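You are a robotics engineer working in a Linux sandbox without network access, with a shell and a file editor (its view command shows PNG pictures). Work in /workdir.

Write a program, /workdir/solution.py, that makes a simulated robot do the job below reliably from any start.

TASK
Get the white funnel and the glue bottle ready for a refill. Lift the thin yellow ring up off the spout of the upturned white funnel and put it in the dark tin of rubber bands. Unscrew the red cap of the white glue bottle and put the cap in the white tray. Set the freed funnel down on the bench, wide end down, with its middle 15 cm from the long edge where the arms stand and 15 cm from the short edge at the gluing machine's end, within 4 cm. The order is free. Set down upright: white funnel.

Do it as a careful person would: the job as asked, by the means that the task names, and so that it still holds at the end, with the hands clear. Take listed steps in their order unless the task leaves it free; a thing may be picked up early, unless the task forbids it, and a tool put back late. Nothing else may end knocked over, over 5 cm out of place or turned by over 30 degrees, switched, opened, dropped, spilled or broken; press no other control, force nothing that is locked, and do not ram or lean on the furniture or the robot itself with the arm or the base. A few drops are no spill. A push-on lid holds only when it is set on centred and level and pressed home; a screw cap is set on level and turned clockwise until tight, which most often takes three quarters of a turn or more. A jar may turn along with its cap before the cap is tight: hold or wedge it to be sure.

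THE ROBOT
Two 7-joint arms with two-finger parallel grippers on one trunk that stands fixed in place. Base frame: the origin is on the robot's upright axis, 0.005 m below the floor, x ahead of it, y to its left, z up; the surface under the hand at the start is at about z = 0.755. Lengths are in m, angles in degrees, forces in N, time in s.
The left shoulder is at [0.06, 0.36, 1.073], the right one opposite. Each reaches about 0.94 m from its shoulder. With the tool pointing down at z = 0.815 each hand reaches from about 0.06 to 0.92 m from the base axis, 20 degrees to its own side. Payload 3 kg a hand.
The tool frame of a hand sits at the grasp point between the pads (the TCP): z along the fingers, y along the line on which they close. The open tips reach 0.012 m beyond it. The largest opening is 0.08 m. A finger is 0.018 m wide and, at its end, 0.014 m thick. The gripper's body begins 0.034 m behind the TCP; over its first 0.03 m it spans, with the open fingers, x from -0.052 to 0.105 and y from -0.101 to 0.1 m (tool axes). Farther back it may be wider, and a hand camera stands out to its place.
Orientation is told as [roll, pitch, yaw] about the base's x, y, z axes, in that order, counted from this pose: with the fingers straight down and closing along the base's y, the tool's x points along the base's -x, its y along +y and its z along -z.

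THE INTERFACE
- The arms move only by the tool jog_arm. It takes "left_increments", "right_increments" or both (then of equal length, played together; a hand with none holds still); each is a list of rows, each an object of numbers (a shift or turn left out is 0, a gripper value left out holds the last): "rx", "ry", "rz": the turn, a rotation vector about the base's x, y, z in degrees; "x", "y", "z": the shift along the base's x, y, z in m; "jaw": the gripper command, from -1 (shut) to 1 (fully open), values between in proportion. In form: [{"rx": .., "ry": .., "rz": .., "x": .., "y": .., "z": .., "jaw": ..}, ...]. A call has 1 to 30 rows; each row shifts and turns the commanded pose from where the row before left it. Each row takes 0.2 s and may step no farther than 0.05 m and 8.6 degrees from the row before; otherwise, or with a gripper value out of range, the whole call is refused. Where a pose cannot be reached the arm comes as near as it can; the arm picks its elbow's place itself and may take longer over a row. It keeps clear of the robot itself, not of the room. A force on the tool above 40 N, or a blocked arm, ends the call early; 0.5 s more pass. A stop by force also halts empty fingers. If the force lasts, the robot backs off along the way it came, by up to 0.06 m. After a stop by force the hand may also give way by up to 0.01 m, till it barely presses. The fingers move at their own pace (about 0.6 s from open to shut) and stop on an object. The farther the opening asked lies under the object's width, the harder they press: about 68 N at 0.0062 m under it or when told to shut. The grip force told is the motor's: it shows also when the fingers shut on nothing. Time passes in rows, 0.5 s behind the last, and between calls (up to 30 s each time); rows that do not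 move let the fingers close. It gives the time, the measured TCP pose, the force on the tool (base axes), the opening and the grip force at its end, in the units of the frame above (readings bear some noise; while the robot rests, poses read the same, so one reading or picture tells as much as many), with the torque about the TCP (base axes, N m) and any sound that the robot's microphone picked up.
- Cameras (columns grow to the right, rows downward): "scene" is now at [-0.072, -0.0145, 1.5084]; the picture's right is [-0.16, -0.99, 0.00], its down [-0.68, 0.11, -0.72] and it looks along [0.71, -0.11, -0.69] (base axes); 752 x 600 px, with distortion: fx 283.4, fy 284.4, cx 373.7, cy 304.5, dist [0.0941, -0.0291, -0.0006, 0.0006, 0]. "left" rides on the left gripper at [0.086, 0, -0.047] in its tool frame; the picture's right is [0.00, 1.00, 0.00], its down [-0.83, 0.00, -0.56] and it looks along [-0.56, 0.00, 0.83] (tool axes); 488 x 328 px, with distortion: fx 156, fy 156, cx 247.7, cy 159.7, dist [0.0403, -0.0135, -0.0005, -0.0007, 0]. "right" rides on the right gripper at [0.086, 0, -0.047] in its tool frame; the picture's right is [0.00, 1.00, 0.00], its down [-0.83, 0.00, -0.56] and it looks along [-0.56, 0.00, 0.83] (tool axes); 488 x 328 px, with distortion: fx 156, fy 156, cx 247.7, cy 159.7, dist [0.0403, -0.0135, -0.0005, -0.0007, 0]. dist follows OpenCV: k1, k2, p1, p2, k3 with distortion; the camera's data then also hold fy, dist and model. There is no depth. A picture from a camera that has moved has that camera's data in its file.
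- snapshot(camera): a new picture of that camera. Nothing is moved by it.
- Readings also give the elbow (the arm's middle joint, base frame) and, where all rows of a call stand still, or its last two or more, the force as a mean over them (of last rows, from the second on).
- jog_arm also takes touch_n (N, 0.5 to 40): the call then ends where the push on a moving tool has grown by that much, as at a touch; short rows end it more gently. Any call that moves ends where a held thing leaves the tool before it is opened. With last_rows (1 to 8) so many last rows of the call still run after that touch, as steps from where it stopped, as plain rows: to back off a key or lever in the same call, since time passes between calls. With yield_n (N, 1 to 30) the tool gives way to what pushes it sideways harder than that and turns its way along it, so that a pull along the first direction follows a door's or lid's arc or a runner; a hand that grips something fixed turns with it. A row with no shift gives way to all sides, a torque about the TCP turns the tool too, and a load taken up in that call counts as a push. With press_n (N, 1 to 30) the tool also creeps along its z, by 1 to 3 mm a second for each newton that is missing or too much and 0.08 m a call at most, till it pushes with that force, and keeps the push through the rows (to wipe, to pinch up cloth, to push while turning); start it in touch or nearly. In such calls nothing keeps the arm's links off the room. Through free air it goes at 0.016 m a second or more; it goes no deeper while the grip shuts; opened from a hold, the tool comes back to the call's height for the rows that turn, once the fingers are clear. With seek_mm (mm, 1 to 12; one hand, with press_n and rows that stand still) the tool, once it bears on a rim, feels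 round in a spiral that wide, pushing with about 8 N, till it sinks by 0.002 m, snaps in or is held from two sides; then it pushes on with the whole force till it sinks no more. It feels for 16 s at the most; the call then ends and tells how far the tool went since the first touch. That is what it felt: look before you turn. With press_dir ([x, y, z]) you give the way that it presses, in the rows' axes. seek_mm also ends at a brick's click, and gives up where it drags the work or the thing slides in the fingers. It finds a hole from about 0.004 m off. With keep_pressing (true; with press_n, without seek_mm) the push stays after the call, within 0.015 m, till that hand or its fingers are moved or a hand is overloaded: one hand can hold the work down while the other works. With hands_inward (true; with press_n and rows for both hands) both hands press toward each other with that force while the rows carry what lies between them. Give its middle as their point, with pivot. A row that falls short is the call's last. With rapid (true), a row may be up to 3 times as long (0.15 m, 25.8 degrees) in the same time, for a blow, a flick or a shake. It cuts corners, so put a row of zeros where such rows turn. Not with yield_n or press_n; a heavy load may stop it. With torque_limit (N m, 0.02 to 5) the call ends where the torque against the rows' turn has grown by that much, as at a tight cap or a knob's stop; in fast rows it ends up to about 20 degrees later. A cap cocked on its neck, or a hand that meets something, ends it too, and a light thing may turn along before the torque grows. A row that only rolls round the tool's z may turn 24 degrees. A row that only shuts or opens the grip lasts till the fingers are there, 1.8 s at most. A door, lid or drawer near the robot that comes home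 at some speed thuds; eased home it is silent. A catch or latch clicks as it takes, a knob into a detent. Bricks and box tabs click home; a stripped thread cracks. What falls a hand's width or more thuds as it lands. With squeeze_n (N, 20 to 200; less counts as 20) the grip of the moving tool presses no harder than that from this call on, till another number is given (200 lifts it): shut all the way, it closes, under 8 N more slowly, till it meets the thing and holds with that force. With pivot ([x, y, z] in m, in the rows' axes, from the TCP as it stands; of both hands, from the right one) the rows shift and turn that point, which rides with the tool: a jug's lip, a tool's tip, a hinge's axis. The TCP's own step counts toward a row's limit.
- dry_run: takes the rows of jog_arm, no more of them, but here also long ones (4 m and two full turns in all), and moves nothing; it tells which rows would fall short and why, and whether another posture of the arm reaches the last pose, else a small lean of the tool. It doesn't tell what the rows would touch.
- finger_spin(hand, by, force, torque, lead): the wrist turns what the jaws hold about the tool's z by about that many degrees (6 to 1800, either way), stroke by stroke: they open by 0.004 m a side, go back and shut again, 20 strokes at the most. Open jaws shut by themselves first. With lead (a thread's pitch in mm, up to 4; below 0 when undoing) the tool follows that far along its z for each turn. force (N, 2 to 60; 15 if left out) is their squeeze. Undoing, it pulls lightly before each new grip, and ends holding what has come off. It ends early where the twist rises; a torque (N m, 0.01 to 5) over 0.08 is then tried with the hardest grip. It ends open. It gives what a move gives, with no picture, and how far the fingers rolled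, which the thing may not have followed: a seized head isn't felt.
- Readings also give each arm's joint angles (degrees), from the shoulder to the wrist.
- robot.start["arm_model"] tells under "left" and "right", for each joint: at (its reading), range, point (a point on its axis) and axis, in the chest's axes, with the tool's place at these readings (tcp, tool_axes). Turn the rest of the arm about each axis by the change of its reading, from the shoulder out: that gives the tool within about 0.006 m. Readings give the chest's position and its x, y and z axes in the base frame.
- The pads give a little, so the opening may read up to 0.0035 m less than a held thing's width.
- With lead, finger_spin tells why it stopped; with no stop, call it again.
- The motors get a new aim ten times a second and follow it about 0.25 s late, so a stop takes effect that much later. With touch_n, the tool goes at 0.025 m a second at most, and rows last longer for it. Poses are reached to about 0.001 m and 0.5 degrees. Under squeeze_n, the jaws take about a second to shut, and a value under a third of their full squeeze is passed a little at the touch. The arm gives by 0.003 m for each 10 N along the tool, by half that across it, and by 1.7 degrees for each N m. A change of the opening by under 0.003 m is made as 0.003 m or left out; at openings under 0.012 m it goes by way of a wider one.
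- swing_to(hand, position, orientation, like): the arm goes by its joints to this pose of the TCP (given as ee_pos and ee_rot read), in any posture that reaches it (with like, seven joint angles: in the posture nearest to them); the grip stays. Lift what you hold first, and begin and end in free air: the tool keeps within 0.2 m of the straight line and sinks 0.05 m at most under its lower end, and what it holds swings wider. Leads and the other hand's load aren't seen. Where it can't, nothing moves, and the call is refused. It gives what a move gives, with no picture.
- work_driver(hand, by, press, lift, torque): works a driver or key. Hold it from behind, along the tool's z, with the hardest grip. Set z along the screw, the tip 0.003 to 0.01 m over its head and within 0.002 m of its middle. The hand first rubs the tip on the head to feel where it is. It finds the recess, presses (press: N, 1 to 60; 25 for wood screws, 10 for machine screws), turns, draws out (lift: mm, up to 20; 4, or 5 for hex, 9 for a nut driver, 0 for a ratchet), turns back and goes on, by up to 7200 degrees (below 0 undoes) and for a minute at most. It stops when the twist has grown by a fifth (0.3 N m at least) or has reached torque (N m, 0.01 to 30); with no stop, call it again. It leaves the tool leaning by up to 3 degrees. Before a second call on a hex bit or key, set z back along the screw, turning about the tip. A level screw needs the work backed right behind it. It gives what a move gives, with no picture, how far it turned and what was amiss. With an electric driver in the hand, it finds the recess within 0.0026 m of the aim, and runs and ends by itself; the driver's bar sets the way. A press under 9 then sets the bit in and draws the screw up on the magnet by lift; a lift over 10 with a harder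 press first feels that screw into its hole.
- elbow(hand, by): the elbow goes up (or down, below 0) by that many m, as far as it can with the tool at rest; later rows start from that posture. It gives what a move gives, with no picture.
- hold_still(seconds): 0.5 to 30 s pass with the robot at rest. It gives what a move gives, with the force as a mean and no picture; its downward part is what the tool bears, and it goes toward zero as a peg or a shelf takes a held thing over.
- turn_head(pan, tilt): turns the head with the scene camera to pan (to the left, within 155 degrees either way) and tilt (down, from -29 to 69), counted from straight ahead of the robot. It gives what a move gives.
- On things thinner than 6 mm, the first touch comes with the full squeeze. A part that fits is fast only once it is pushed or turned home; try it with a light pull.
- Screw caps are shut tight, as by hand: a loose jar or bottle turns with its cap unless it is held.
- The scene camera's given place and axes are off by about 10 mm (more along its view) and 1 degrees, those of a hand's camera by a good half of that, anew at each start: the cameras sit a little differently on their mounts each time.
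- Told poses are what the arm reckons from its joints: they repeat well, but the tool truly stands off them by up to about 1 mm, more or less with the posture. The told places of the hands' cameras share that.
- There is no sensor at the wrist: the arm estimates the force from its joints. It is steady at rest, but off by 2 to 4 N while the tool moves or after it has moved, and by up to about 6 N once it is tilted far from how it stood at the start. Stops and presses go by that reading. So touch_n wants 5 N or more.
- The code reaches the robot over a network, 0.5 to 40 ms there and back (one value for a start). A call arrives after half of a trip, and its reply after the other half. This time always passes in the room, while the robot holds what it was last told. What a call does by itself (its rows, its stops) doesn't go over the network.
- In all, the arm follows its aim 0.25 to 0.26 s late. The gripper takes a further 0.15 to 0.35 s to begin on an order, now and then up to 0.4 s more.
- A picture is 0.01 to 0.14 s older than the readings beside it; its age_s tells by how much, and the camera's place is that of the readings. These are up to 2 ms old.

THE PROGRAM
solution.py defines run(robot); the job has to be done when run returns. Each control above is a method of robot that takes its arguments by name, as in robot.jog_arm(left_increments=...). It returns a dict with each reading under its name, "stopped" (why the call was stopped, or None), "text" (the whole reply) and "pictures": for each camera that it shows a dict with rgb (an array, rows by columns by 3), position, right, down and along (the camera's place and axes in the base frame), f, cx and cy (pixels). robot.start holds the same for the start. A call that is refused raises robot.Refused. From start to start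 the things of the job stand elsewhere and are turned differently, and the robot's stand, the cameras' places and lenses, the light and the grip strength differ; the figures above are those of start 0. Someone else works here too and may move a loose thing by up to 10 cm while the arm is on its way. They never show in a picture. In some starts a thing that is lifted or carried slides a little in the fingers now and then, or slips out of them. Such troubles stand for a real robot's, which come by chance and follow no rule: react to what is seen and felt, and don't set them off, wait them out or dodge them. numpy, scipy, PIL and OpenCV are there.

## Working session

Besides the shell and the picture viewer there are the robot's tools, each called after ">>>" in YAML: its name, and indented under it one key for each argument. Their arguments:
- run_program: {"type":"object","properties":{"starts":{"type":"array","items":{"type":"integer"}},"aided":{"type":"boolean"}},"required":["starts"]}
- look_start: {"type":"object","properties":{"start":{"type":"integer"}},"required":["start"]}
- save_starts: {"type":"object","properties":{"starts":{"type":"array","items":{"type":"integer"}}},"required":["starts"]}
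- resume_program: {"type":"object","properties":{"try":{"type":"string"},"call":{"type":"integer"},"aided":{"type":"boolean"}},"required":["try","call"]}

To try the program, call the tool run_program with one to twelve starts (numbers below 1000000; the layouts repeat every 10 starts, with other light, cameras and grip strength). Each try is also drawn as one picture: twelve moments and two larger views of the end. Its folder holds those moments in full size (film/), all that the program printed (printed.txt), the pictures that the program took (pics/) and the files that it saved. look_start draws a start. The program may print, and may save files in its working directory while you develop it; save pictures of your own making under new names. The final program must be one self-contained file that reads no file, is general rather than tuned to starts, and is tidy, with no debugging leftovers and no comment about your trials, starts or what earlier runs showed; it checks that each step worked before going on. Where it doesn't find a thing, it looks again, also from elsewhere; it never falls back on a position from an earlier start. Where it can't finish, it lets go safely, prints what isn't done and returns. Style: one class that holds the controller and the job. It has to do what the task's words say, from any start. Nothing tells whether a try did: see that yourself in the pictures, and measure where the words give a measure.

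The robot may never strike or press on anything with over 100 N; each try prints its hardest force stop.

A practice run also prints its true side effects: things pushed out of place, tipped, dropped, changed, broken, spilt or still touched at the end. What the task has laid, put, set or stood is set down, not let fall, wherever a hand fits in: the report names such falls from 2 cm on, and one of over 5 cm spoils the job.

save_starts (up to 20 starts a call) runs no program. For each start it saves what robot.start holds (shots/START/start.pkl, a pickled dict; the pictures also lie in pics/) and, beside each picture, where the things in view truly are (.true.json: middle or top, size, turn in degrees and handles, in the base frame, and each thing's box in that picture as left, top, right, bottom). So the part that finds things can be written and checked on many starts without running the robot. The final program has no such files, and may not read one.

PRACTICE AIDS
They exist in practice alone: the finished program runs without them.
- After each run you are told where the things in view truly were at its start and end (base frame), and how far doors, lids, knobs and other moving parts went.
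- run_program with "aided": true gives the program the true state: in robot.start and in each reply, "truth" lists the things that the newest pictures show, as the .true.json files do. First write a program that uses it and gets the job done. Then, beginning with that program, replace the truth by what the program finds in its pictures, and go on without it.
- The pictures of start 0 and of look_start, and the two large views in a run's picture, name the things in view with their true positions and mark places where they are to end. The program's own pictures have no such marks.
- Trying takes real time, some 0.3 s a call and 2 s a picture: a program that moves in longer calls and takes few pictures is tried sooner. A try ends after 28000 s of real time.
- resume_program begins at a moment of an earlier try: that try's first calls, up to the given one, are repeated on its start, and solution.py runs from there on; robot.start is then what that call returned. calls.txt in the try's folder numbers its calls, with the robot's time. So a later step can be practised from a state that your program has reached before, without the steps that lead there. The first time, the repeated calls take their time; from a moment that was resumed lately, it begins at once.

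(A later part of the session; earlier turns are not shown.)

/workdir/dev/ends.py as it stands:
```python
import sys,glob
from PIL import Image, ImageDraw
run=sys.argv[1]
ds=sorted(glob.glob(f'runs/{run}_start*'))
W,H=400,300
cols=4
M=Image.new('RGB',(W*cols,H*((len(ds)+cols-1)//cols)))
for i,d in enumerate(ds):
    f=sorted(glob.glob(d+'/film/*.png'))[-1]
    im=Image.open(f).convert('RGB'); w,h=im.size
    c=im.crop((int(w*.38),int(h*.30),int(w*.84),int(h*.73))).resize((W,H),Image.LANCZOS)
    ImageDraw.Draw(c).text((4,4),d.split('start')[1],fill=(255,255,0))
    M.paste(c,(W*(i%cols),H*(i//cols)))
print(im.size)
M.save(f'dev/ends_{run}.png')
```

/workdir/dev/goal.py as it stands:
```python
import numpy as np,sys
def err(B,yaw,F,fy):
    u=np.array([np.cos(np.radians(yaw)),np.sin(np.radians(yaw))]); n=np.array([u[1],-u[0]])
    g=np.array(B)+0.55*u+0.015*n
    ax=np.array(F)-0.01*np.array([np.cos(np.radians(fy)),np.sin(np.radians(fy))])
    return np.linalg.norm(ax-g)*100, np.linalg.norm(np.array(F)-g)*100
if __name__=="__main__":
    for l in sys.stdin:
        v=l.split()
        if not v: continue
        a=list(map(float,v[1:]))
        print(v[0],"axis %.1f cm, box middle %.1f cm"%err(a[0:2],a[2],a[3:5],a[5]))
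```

View /workdir/dev/ends_047.png

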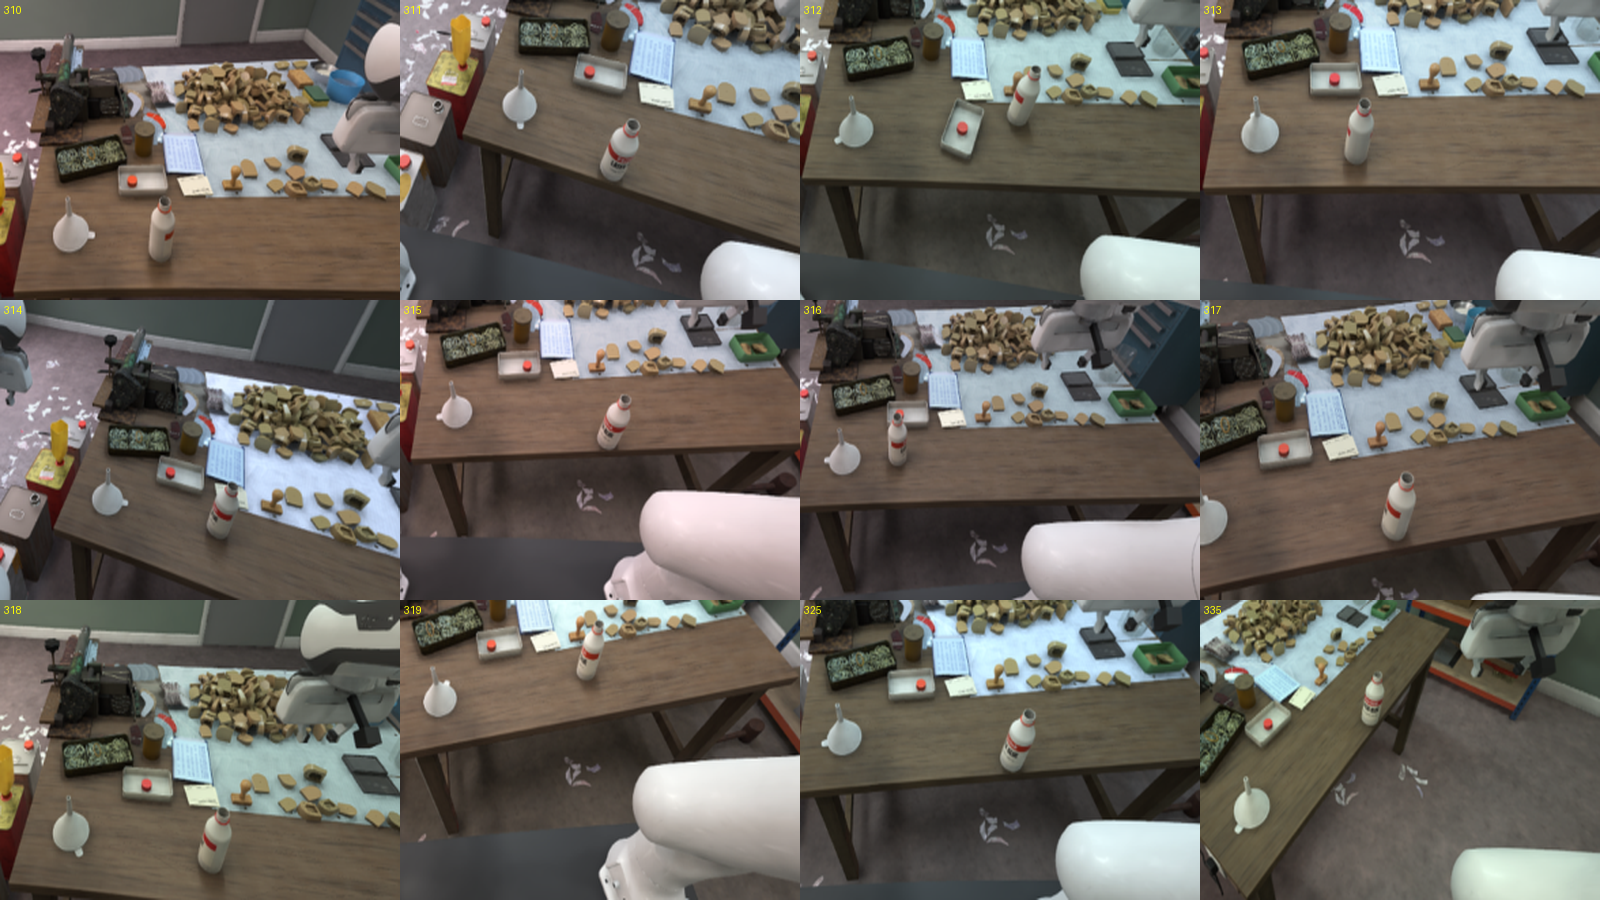

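```bash
cd /workdir && python3 -c "
from PIL import Image
Image.open('runs/047_start316/film.png').crop((960,700,1260,900)).resize((600,400),Image.LANCZOS).save('dev/m.png')"
```

```text
(no output)
```

View /workdir/dev/m.png

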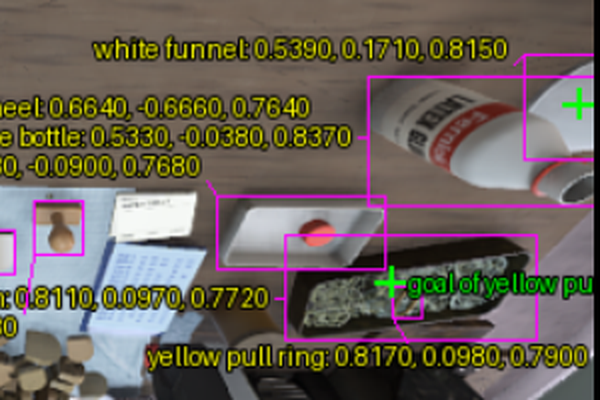

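>>> run_program:
  starts: [604310,129871,993452,45763,816294,270535,538906,702147,384628,951079]

```text
start 604310: the program ran to its end; ended at 261 s after 168 calls; force stops 0; side effects: none; picture: runs/048_start604310/film.png
truly, at the start (base frame, m): yellow pull ring middle [0.468, 0.224, 0.815], turned -90.0 degrees; rubber band tin middle [0.85, 0.166, 0.761], turned 110.0 degrees; glue bottle middle [0.543, -0.083, 0.826], turned 44.0 degrees; white work tray middle [0.767, -0.033, 0.757], turned 95.0 degrees; white funnel middle [0.468, 0.214, 0.804], turned -90.0 degrees; bench back strip top [0.602, -0.355, 0.742], turned 95.0 degrees; red bottle cap middle [0.543, -0.083, 0.905], turned 44.0 degrees
truly, at the end (base frame, m): yellow pull ring middle [0.857, 0.165, 0.779], turned 111.0 degrees; rubber band tin middle [0.852, 0.163, 0.761], turned 110.0 degrees; glue bottle middle [0.542, -0.083, 0.826], turned 44.0 degrees; white work tray middle [0.767, -0.033, 0.757], turned 95.0 degrees; white funnel middle [0.571, 0.185, 0.804], turned -90.0 degrees; bench back strip top [0.602, -0.355, 0.742], turned 95.0 degrees
Done.

start 129871: the program ran to its end; ended at 303 s after 187 calls; force stops 0; side effects: none; picture: runs/048_start129871/film.png
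truly, at the start (base frame, m): yellow pull ring middle [0.561, -0.052, 0.824], turned -173.0 degrees; rubber band tin middle [0.822, -0.007, 0.77], turned 98.0 degrees; glue bottle middle [0.406, -0.22, 0.835], turned -68.0 degrees; white work tray middle [0.699, -0.184, 0.766], turned 83.0 degrees; white funnel middle [0.551, -0.054, 0.813], turned -173.0 degrees; bench back strip top [0.47, -0.464, 0.751], turned 83.0 degrees; red bottle cap middle [0.406, -0.22, 0.914], turned -68.0 degrees; tangle of rubber bands middle [0.78, 0.073, 0.77], turned 98.0 degrees; batch card middle [0.664, -0.366, 0.76], turned 92.0 degrees; glued block of batch cards middle [0.66, -0.37, 0.756], turned 85.0 degrees; tangle of rubber bands middle [0.84, 0.082, 0.77], turned 98.0 degrees; rubber stamp middle [0.642, -0.494, 0.791], turned 83.0 degrees; glue pot lid middle [0.85, -0.225, 0.834], turned 83.0 degrees; tangle of rubber bands middle [0.792, -0.012, 0.77], turned 98.0 degrees; roller gluing machine plug middle [0.612, 0.226, 0.641], turned 173.0 degrees; tally sheet middle [0.8, -0.369, 0.765], its own corners [[0.877, -0.449, 0.764], [0.901, -0.323, 0.765], [0.724, -0.289, 0.765], [0.7, -0.415, 0.764]], 100% lying open
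truly, at the end (base frame, m): yellow pull ring middle [0.83, -0.008, 0.788], turned -70.0 degrees; rubber band tin middle [0.821, -0.007, 0.77], turned 98.0 degrees; glue bottle middle [0.407, -0.22, 0.835], turned -63.0 degrees; white work tray middle [0.7, -0.186, 0.766], turned 83.0 degrees; white funnel middle [0.548, 0.08, 0.813], turned -173.0 degrees; bench back strip top [0.47, -0.464, 0.751], turned 83.0 degrees; rubber stamp middle [0.642, -0.494, 0.791], turned 83.0 degrees; batch card middle [0.664, -0.366, 0.76], turned 92.0 degrees; glued block of batch cards middle [0.66, -0.37, 0.756], turned 85.0 degrees; small shoe heel middle [0.623, -0.639, 0.76], turned -71.0 degrees; large shoe heel middle [0.698, -0.579, 0.763], turned -6.0 degrees; large shoe heel middle [0.603, -0.691, 0.758], turned 86.0 degrees
truly, parts that move: power knob turns from 0 (shut) to 90 (open) degrees: 0 at the start, 0 to 0 on the way, 0 at the end
Setback: the ring is not in the right hand
Done.

start 993452: the program ran to its end; ended at 279 s after 176 calls; force stops 0; side effects: none; picture: runs/048_start993452/film.png
truly, at the start (base frame, m): yellow pull ring middle [0.418, 0.15, 0.826], turned 126.0 degrees; rubber band tin middle [0.773, 0.201, 0.771], turned 110.0 degrees; glue bottle middle [0.605, -0.317, 0.836], turned 118.0 degrees; white work tray middle [0.532, -0.125, 0.767], turned 162.0 degrees; white funnel middle [0.412, 0.158, 0.815], turned 126.0 degrees; bench back strip top [0.522, -0.318, 0.752], turned 95.0 degrees; red bottle cap middle [0.605, -0.317, 0.916], turned 118.0 degrees; rubber stamp middle [0.697, -0.313, 0.793], turned 95.0 degrees; tangle of rubber bands middle [0.716, 0.271, 0.772], turned 110.0 degrees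; batch card middle [0.693, -0.182, 0.761], turned 104.0 degrees; glued block of batch cards middle [0.689, -0.188, 0.757], turned 97.0 degrees; tangle of rubber bands middle [0.745, 0.19, 0.772], turned 110.0 degrees; tangle of rubber bands middle [0.773, 0.292, 0.772], turned 110.0 degrees; tangle of rubber bands middle [0.801, 0.212, 0.772], turned 110.0 degrees
truly, at the end (base frame, m): yellow pull ring middle [0.779, 0.201, 0.79], turned 110.0 degrees; rubber band tin middle [0.775, 0.199, 0.771], turned 110.0 degrees; glue bottle middle [0.605, -0.316, 0.836], turned 118.0 degrees; white work tray middle [0.532, -0.126, 0.767], turned 162.0 degrees; white funnel middle [0.489, 0.24, 0.815], turned 126.0 degrees; bench back strip top [0.522, -0.318, 0.752], turned 95.0 degrees; large shoe heel middle [0.699, -0.514, 0.76], turned 98.0 degrees; small shoe heel middle [0.708, -0.458, 0.762], turned -60.0 degrees; rubber stamp middle [0.697, -0.313, 0.793], turned 95.0 degrees; medium shoe heel middle [0.721, -0.574, 0.763], turned 116.0 degrees
Done.

start 45763: the program ran to its end; ended at 257 s after 166 calls; force stops 0; side effects: none; picture: runs/048_start45763/film.png
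truly, at the start (base frame, m): yellow pull ring middle [0.523, 0.05, 0.823], turned 28.0 degrees; rubber band tin middle [0.792, 0.158, 0.768], turned 110.0 degrees; glue bottle middle [0.476, -0.104, 0.833], turned 87.0 degrees; white work tray middle [0.708, -0.04, 0.764], turned 95.0 degrees; white funnel middle [0.531, 0.055, 0.812], turned 28.0 degrees; bench back strip top [0.541, -0.361, 0.75], turned 95.0 degrees; red bottle cap middle [0.476, -0.104, 0.913], turned 87.0 degrees; batch card middle [0.711, -0.225, 0.758], turned 104.0 degrees; glued block of batch cards middle [0.708, -0.231, 0.754], turned 97.0 degrees; rubber stamp middle [0.716, -0.355, 0.79], turned 95.0 degrees; tangle of rubber bands middle [0.735, 0.228, 0.769], turned 110.0 degrees; tangle of rubber bands middle [0.792, 0.249, 0.769], turned 110.0 degrees; tangle of rubber bands middle [0.764, 0.147, 0.769], turned 110.0 degrees
truly, at the end (base frame, m): yellow pull ring middle [0.798, 0.16, 0.787], turned -71.0 degrees; rubber band tin middle [0.793, 0.158, 0.768], turned 110.0 degrees; glue bottle middle [0.477, -0.104, 0.833], turned 88.0 degrees; white work tray middle [0.709, -0.04, 0.764], turned 95.0 degrees; white funnel middle [0.523, 0.195, 0.812], turned 28.0 degrees; bench back strip top [0.541, -0.361, 0.75], turned 95.0 degrees; rubber stamp middle [0.716, -0.355, 0.79], turned 95.0 degrees; small shoe heel middle [0.727, -0.501, 0.759], turned -60.0 degrees; large shoe heel middle [0.717, -0.557, 0.757], turned 98.0 degrees
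truly, parts that move: power knob turns from 0 (shut) to 90 (open) degrees: 0 at the start, 0 to 0 on the way, 0 at the end
Done.

start 816294: the program ran to its end; ended at 296 s after 191 calls; force stops 0; side effects: none; picture: runs/048_start816294/film.png
truly, at the start (base frame, m): yellow pull ring middle [0.47, 0.109, 0.824], turned -84.0 degrees; rubber band tin middle [0.83, 0.109, 0.77], turned 102.0 degrees; glue bottle middle [0.564, -0.208, 0.835], turned 173.0 degrees; white work tray middle [0.72, -0.076, 0.766], turned 87.0 degrees; white funnel middle [0.471, 0.099, 0.813], turned -84.0 degrees; bench back strip top [0.51, -0.372, 0.751], turned 87.0 degrees; red bottle cap middle [0.564, -0.208, 0.914], turned 173.0 degrees; batch card middle [0.698, -0.261, 0.76], turned 96.0 degrees; glued block of batch cards middle [0.694, -0.265, 0.756], turned 89.0 degrees; rubber stamp middle [0.685, -0.39, 0.791], turned 87.0 degrees
truly, at the end (base frame, m): yellow pull ring middle [0.816, 0.187, 0.788], turned 92.0 degrees; rubber band tin middle [0.83, 0.109, 0.77], turned 102.0 degrees; glue bottle middle [0.565, -0.209, 0.835], turned 173.0 degrees; white work tray middle [0.72, -0.077, 0.766], turned 87.0 degrees; white funnel middle [0.559, 0.167, 0.813], turned -84.0 degrees; bench back strip top [0.51, -0.372, 0.751], turned 87.0 degrees; rubber stamp middle [0.685, -0.39, 0.791], turned 87.0 degrees; small shoe heel middle [0.676, -0.536, 0.76], turned -67.0 degrees; large shoe heel middle [0.659, -0.59, 0.758], turned 90.0 degrees; medium shoe heel middle [0.673, -0.652, 0.762], turned 108.0 degrees
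truly, parts that move: roller head turns from 0 (shut) to 9 (open) degrees: -0 at the start, -0 to -0 on the way, -0 at the end
Setback: the ring is not in the left hand
Done.

start 270535: the program ran to its end; ended at 312 s after 195 calls; force stops 0; side effects: none; picture: runs/048_start270535/film.png
truly, at the start (base frame, m): yellow pull ring middle [0.607, 0.034, 0.826], turned 148.0 degrees; rubber band tin middle [0.626, 0.33, 0.771], turned 153.0 degrees; glue bottle middle [0.72, -0.284, 0.836], turned -123.0 degrees; white work tray middle [0.7, 0.127, 0.767], turned 138.0 degrees; white funnel middle [0.598, 0.04, 0.815], turned 148.0 degrees; bench back strip top [0.795, -0.222, 0.752], turned 138.0 degrees; red bottle cap middle [0.72, -0.284, 0.916], turned -123.0 degrees; tangle of rubber bands middle [0.537, 0.342, 0.772], turned 153.0 degrees; tangle of rubber bands middle [0.614, 0.302, 0.772], turned 153.0 degrees; tangle of rubber bands middle [0.564, 0.395, 0.772], turned 153.0 degrees; tangle of rubber bands middle [0.64, 0.356, 0.772], turned 153.0 degrees; tangle of rubber bands middle [0.688, 0.264, 0.772], turned 153.0 degrees; tangle of rubber bands middle [0.715, 0.317, 0.772], turned 153.0 degrees; glue pot lid middle [0.821, 0.226, 0.836], turned 138.0 degrees; leather strip middle [0.699, 0.382, 0.754], turned 156.0 degrees
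truly, at the end (base frame, m): yellow pull ring middle [0.628, 0.331, 0.79], turned 150.0 degrees; rubber band tin middle [0.626, 0.33, 0.771], turned 153.0 degrees; glue bottle middle [0.72, -0.284, 0.836], turned -123.0 degrees; white work tray middle [0.7, 0.126, 0.767], turned 138.0 degrees; white funnel middle [0.389, 0.168, 0.815], turned 146.0 degrees; bench back strip top [0.795, -0.222, 0.752], turned 138.0 degrees; tangle of rubber bands middle [0.565, 0.395, 0.772], turned 153.0 degrees; black gap knob middle [0.676, 0.727, 0.953], turned to -0.0 degrees (shut 0.0, open 360.0); tangle of rubber bands middle [0.537, 0.342, 0.772], turned 153.0 degrees; roller head middle [0.729, 0.627, 0.89], turned to -0.0 degrees (shut 0.0, open 9.0); tangle of rubber bands middle [0.641, 0.356, 0.772], turned 153.0 degrees; tangle of rubber bands middle [0.614, 0.302, 0.772], turned 153.0 degrees; leather strip middle [0.694, 0.418, 0.754], turned 164.0 degrees
truly, parts that move: black gap knob turns from 0 (shut) to 360 (open) degrees: -0 at the start, -0 to -0 on the way, -0 at the end; roller head turns from 0 (shut) to 9 (open) degrees: -0 at the start, -0 to -0 on the way, -0 at the end
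Done.

start 538906: the program ran to its end; ended at 255 s after 164 calls; force stops 0; side effects: none; picture: runs/048_start538906/film.png
truly, at the start (base frame, m): yellow pull ring middle [0.458, 0.202, 0.821], turned 89.0 degrees; rubber band tin middle [0.811, 0.097, 0.767], turned 103.0 degrees; glue bottle middle [0.533, -0.039, 0.832], turned -7.0 degrees; white work tray middle [0.703, -0.089, 0.763], turned 88.0 degrees; white funnel middle [0.458, 0.212, 0.81], turned 89.0 degrees; bench back strip top [0.498, -0.388, 0.748], turned 88.0 degrees; red bottle cap middle [0.533, -0.039, 0.911], turned -7.0 degrees; batch card middle [0.684, -0.274, 0.756], turned 97.0 degrees; glue pot lid middle [0.857, -0.118, 0.831], turned 88.0 degrees; glued block of batch cards middle [0.68, -0.279, 0.753], turned 90.0 degrees; yellow glue pot middle [0.857, -0.118, 0.79], turned 88.0 degrees; tally sheet middle [0.82, -0.266, 0.762], its own corners [[0.902, -0.339, 0.761], [0.916, -0.211, 0.762], [0.737, -0.193, 0.762], [0.723, -0.32, 0.761]], 100% lying open; rubber stamp middle [0.673, -0.404, 0.788], turned 88.0 degrees; tally book middle [0.835, -0.268, 0.755], turned 84.0 degrees; tangle of rubber bands middle [0.8, 0.008, 0.767], turned 103.0 degrees; tangle of rubber bands middle [0.859, 0.021, 0.767], turned 103.0 degrees
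truly, at the end (base frame, m): yellow pull ring middle [0.815, 0.092, 0.785], turned -75.0 degrees; rubber band tin middle [0.811, 0.097, 0.767], turned 103.0 degrees; glue bottle middle [0.533, -0.039, 0.832], turned -7.0 degrees; white work tray middle [0.706, -0.091, 0.763], turned 88.0 degrees; white funnel middle [0.537, 0.172, 0.81], turned 89.0 degrees; bench back strip top [0.498, -0.388, 0.748], turned 88.0 degrees; rubber stamp middle [0.673, -0.404, 0.788], turned 88.0 degrees; small shoe heel middle [0.666, -0.55, 0.757], turned -67.0 degrees; large shoe heel middle [0.65, -0.604, 0.755], turned 91.0 degrees; large shoe heel middle [0.735, -0.483, 0.76], turned -1.0 degrees; medium shoe heel middle [0.664, -0.666, 0.758], turned 109.0 degrees
truly, parts that move: power knob turns from 0 (shut) to 90 (open) degrees: 0 at the start, 0 to 0 on the way, 0 at the end
Done.

start 702147: the program ran to its end; ended at 261 s after 165 calls; force stops 0; side effects: none; picture: runs/048_start702147/film.png
truly, at the start (base frame, m): yellow pull ring middle [0.397, -0.031, 0.815], turned 4.0 degrees; rubber band tin middle [0.753, 0.192, 0.761], turned 111.0 degrees; glue bottle middle [0.427, -0.307, 0.826], turned 127.0 degrees; white work tray middle [0.673, -0.008, 0.757], turned 96.0 degrees; white funnel middle [0.407, -0.03, 0.804], turned 4.0 degrees; bench back strip top [0.512, -0.332, 0.742], turned 96.0 degrees; red bottle cap middle [0.427, -0.307, 0.905], turned 127.0 degrees; tangle of rubber bands middle [0.726, 0.18, 0.761], turned 111.0 degrees; tangle of rubber bands middle [0.695, 0.261, 0.761], turned 111.0 degrees; tangle of rubber bands middle [0.756, 0.102, 0.761], turned 111.0 degrees; tangle of rubber bands middle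 [0.781, 0.203, 0.761], turned 111.0 degrees; tangle of rubber bands middle [0.751, 0.282, 0.761], turned 111.0 degrees; glue pot lid middle [0.83, -0.015, 0.826], turned 96.0 degrees; tangle of rubber bands middle [0.812, 0.123, 0.761], turned 111.0 degrees; rubber stamp middle [0.687, -0.323, 0.782], turned 96.0 degrees; batch card middle [0.68, -0.193, 0.751], turned 105.0 degrees
truly, at the end (base frame, m): yellow pull ring middle [0.756, 0.192, 0.779], turned -67.0 degrees; rubber band tin middle [0.754, 0.192, 0.761], turned 111.0 degrees; glue bottle middle [0.429, -0.309, 0.826], turned 133.0 degrees; white work tray middle [0.674, -0.009, 0.757], turned 96.0 degrees; white funnel middle [0.482, 0.216, 0.804], turned 4.0 degrees; bench back strip top [0.512, -0.332, 0.742], turned 96.0 degrees; large shoe heel middle [0.693, -0.525, 0.749], turned 99.0 degrees; small shoe heel middle [0.701, -0.469, 0.751], turned -58.0 degrees; rubber stamp middle [0.687, -0.323, 0.782], turned 96.0 degrees; medium shoe heel middle [0.716, -0.584, 0.753], turned 117.0 degrees
Done.

start 384628: the program ran to its end; ended at 265 s after 166 calls; force stops 0; side effects: none; picture: runs/048_start384628/film.png
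truly, at the start (base frame, m): yellow pull ring middle [0.498, -0.126, 0.816], turned -155.0 degrees; rubber band tin middle [0.812, 0.015, 0.762], turned 99.0 degrees; glue bottle middle [0.457, -0.315, 0.827], turned 125.0 degrees; white work tray middle [0.691, -0.163, 0.758], turned 84.0 degrees; white funnel middle [0.489, -0.13, 0.805], turned -155.0 degrees; bench back strip top [0.464, -0.445, 0.743], turned 84.0 degrees; red bottle cap middle [0.457, -0.315, 0.906], turned 125.0 degrees; tangle of rubber bands middle [0.77, 0.095, 0.762], turned 99.0 degrees; tangle of rubber bands middle [0.829, 0.104, 0.762], turned 99.0 degrees; tangle of rubber bands middle [0.782, 0.01, 0.762], turned 99.0 degrees; tangle of rubber bands middle [0.842, 0.02, 0.762], turned 99.0 degrees; tangle of rubber bands middle [0.795, -0.073, 0.762], turned 99.0 degrees; tangle of rubber bands middle [0.854, -0.064, 0.762], turned 99.0 degrees; rubber stamp middle [0.637, -0.474, 0.783], turned 84.0 degrees; batch card middle [0.658, -0.345, 0.752], turned 93.0 degrees; glued block of batch cards middle [0.653, -0.35, 0.748], turned 86.0 degrees
truly, at the end (base frame, m): yellow pull ring middle [0.817, 0.014, 0.78], turned -80.0 degrees; rubber band tin middle [0.813, 0.015, 0.762], turned 99.0 degrees; glue bottle middle [0.458, -0.315, 0.827], turned 125.0 degrees; white work tray middle [0.692, -0.162, 0.758], turned 84.0 degrees; white funnel middle [0.535, 0.096, 0.805], turned -155.0 degrees; bench back strip top [0.464, -0.445, 0.743], turned 84.0 degrees; rubber stamp middle [0.637, -0.474, 0.783], turned 84.0 degrees; small shoe heel middle [0.619, -0.619, 0.752], turned -71.0 degrees; glued block of batch cards middle [0.653, -0.35, 0.748], turned 86.0 degrees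; batch card middle [0.658, -0.345, 0.752], turned 93.0 degrees; large shoe heel middle [0.599, -0.671, 0.75], turned 87.0 degrees; large shoe heel middle [0.693, -0.558, 0.755], turned -6.0 degrees
truly, parts that move: power knob turns from 0 (shut) to 90 (open) degrees: 0 at the start, 0 to 0 on the way, 0 at the end
Done.

start 951079: the program ran to its end; ended at 272 s after 172 calls; force stops 0; side effects: none; picture: runs/048_start951079/film.png
truly, at the start (base frame, m): yellow pull ring middle [0.471, 0.022, 0.829], turned -17.0 degrees; rubber band tin middle [0.834, 0.152, 0.774], turned 111.0 degrees; glue bottle middle [0.622, -0.362, 0.839], turned 177.0 degrees; white work tray middle [0.754, -0.048, 0.77], turned 96.0 degrees; white funnel middle [0.481, 0.019, 0.818], turned -17.0 degrees; bench back strip top [0.593, -0.372, 0.755], turned 96.0 degrees; red bottle cap middle [0.622, -0.362, 0.919], turned 177.0 degrees; batch card middle [0.761, -0.233, 0.764], turned 105.0 degrees; glued block of batch cards middle [0.757, -0.239, 0.76], turned 98.0 degrees; rubber stamp middle [0.768, -0.363, 0.796], turned 96.0 degrees; tangle of rubber bands middle [0.776, 0.221, 0.775], turned 111.0 degrees
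truly, at the end (base frame, m): yellow pull ring middle [0.841, 0.153, 0.793], turned -72.0 degrees; rubber band tin middle [0.835, 0.152, 0.774], turned 111.0 degrees; glue bottle middle [0.621, -0.362, 0.839], turned 178.0 degrees; white work tray middle [0.755, -0.046, 0.77], turned 96.0 degrees; white funnel middle [0.562, 0.175, 0.818], turned -17.0 degrees; bench back strip top [0.593, -0.372, 0.755], turned 96.0 degrees
Done.
```

```bash
cd /workdir && python3 dev/goal.py <<'EOF'
604310 0.602 -0.355 95 0.571 0.185 -90
129871 0.47 -0.464 83 0.548 0.08 -173
993452 0.522 -0.318 95 0.489 0.24 126
45763 0.541 -0.361 95 0.523 0.195 28
816294 0.51 -0.372 87 0.559 0.167 -84
270535 0.795 -0.222 138 0.389 0.168 146
538906 0.498 -0.388 88 0.537 0.172 89
702147 0.512 -0.332 96 0.482 0.216 4
384628 0.464 -0.445 84 0.535 0.096 -155
951079 0.593 -0.372 96 0.562 0.175 -17
EOF
python3 dev/ends.py 048; python3 - <<'EOF'
from PIL import Image
M=Image.open('/workdir/dev/ends_048.png')
M.paste(Image.open('/workdir/runs/048_start538906/film.png').crop((960,690,1260,915)).resize((400,300),Image.LANCZOS),(800,600))
M.save('/workdir/dev/ends_048.png')
EOF
cmp solution.py runs/048_start951079/solution.py && echo "same file as run"; grep -nE 'open\(|truth|pickle|DEV|dbg|print\(|^class ' solution.py
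```

```text
604310 axis 0.2 cm, box middle 0.9 cm
129871 axis 0.6 cm, box middle 0.4 cm
993452 axis 0.6 cm, box middle 0.9 cm
45763 axis 0.7 cm, box middle 1.6 cm
816294 axis 0.4 cm, box middle 1.1 cm
270535 axis 0.5 cm, box middle 1.3 cm
538906 axis 0.5 cm, box middle 1.2 cm
702147 axis 0.3 cm, box middle 1.3 cm
384628 axis 0.8 cm, box middle 0.5 cm
951079 axis 0.2 cm, box middle 1.2 cm
(640, 400)
same file as run
70:class RefillJob:
1123:            self.draw_into_the_open(hand, name)
1133:    def draw_into_the_open(self, hand, name):
1380:                print(f"Setback: {setback}")
1398:        print("Not done: " + "; ".join(sorted(self.undone)) if self.undone else "Done.")
```

View /workdir/dev/ends_048.png

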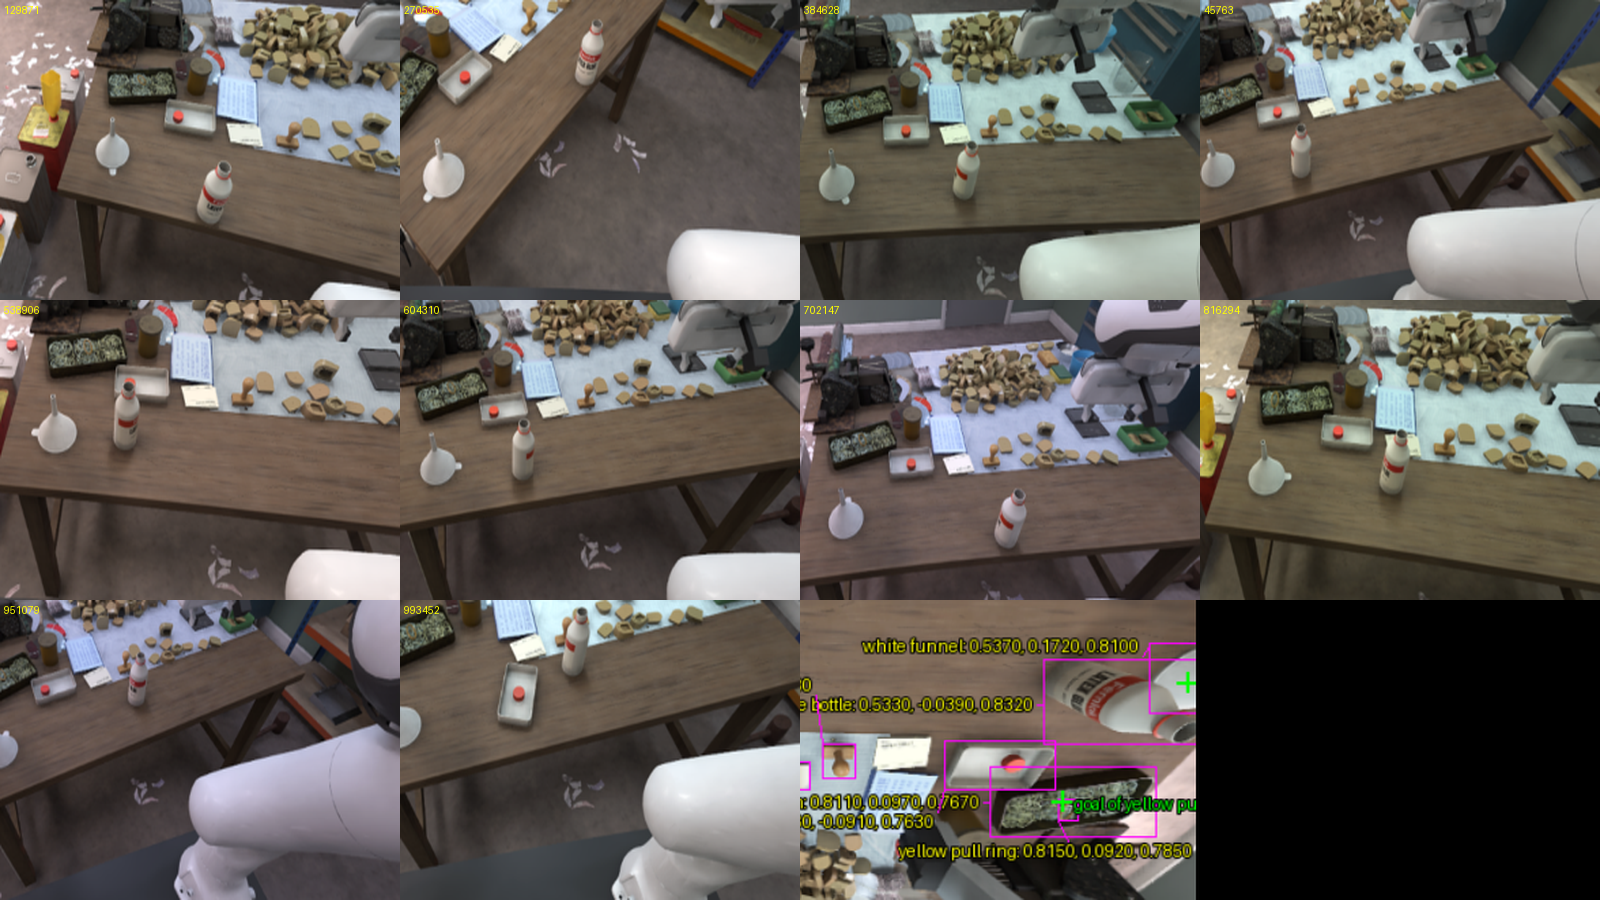

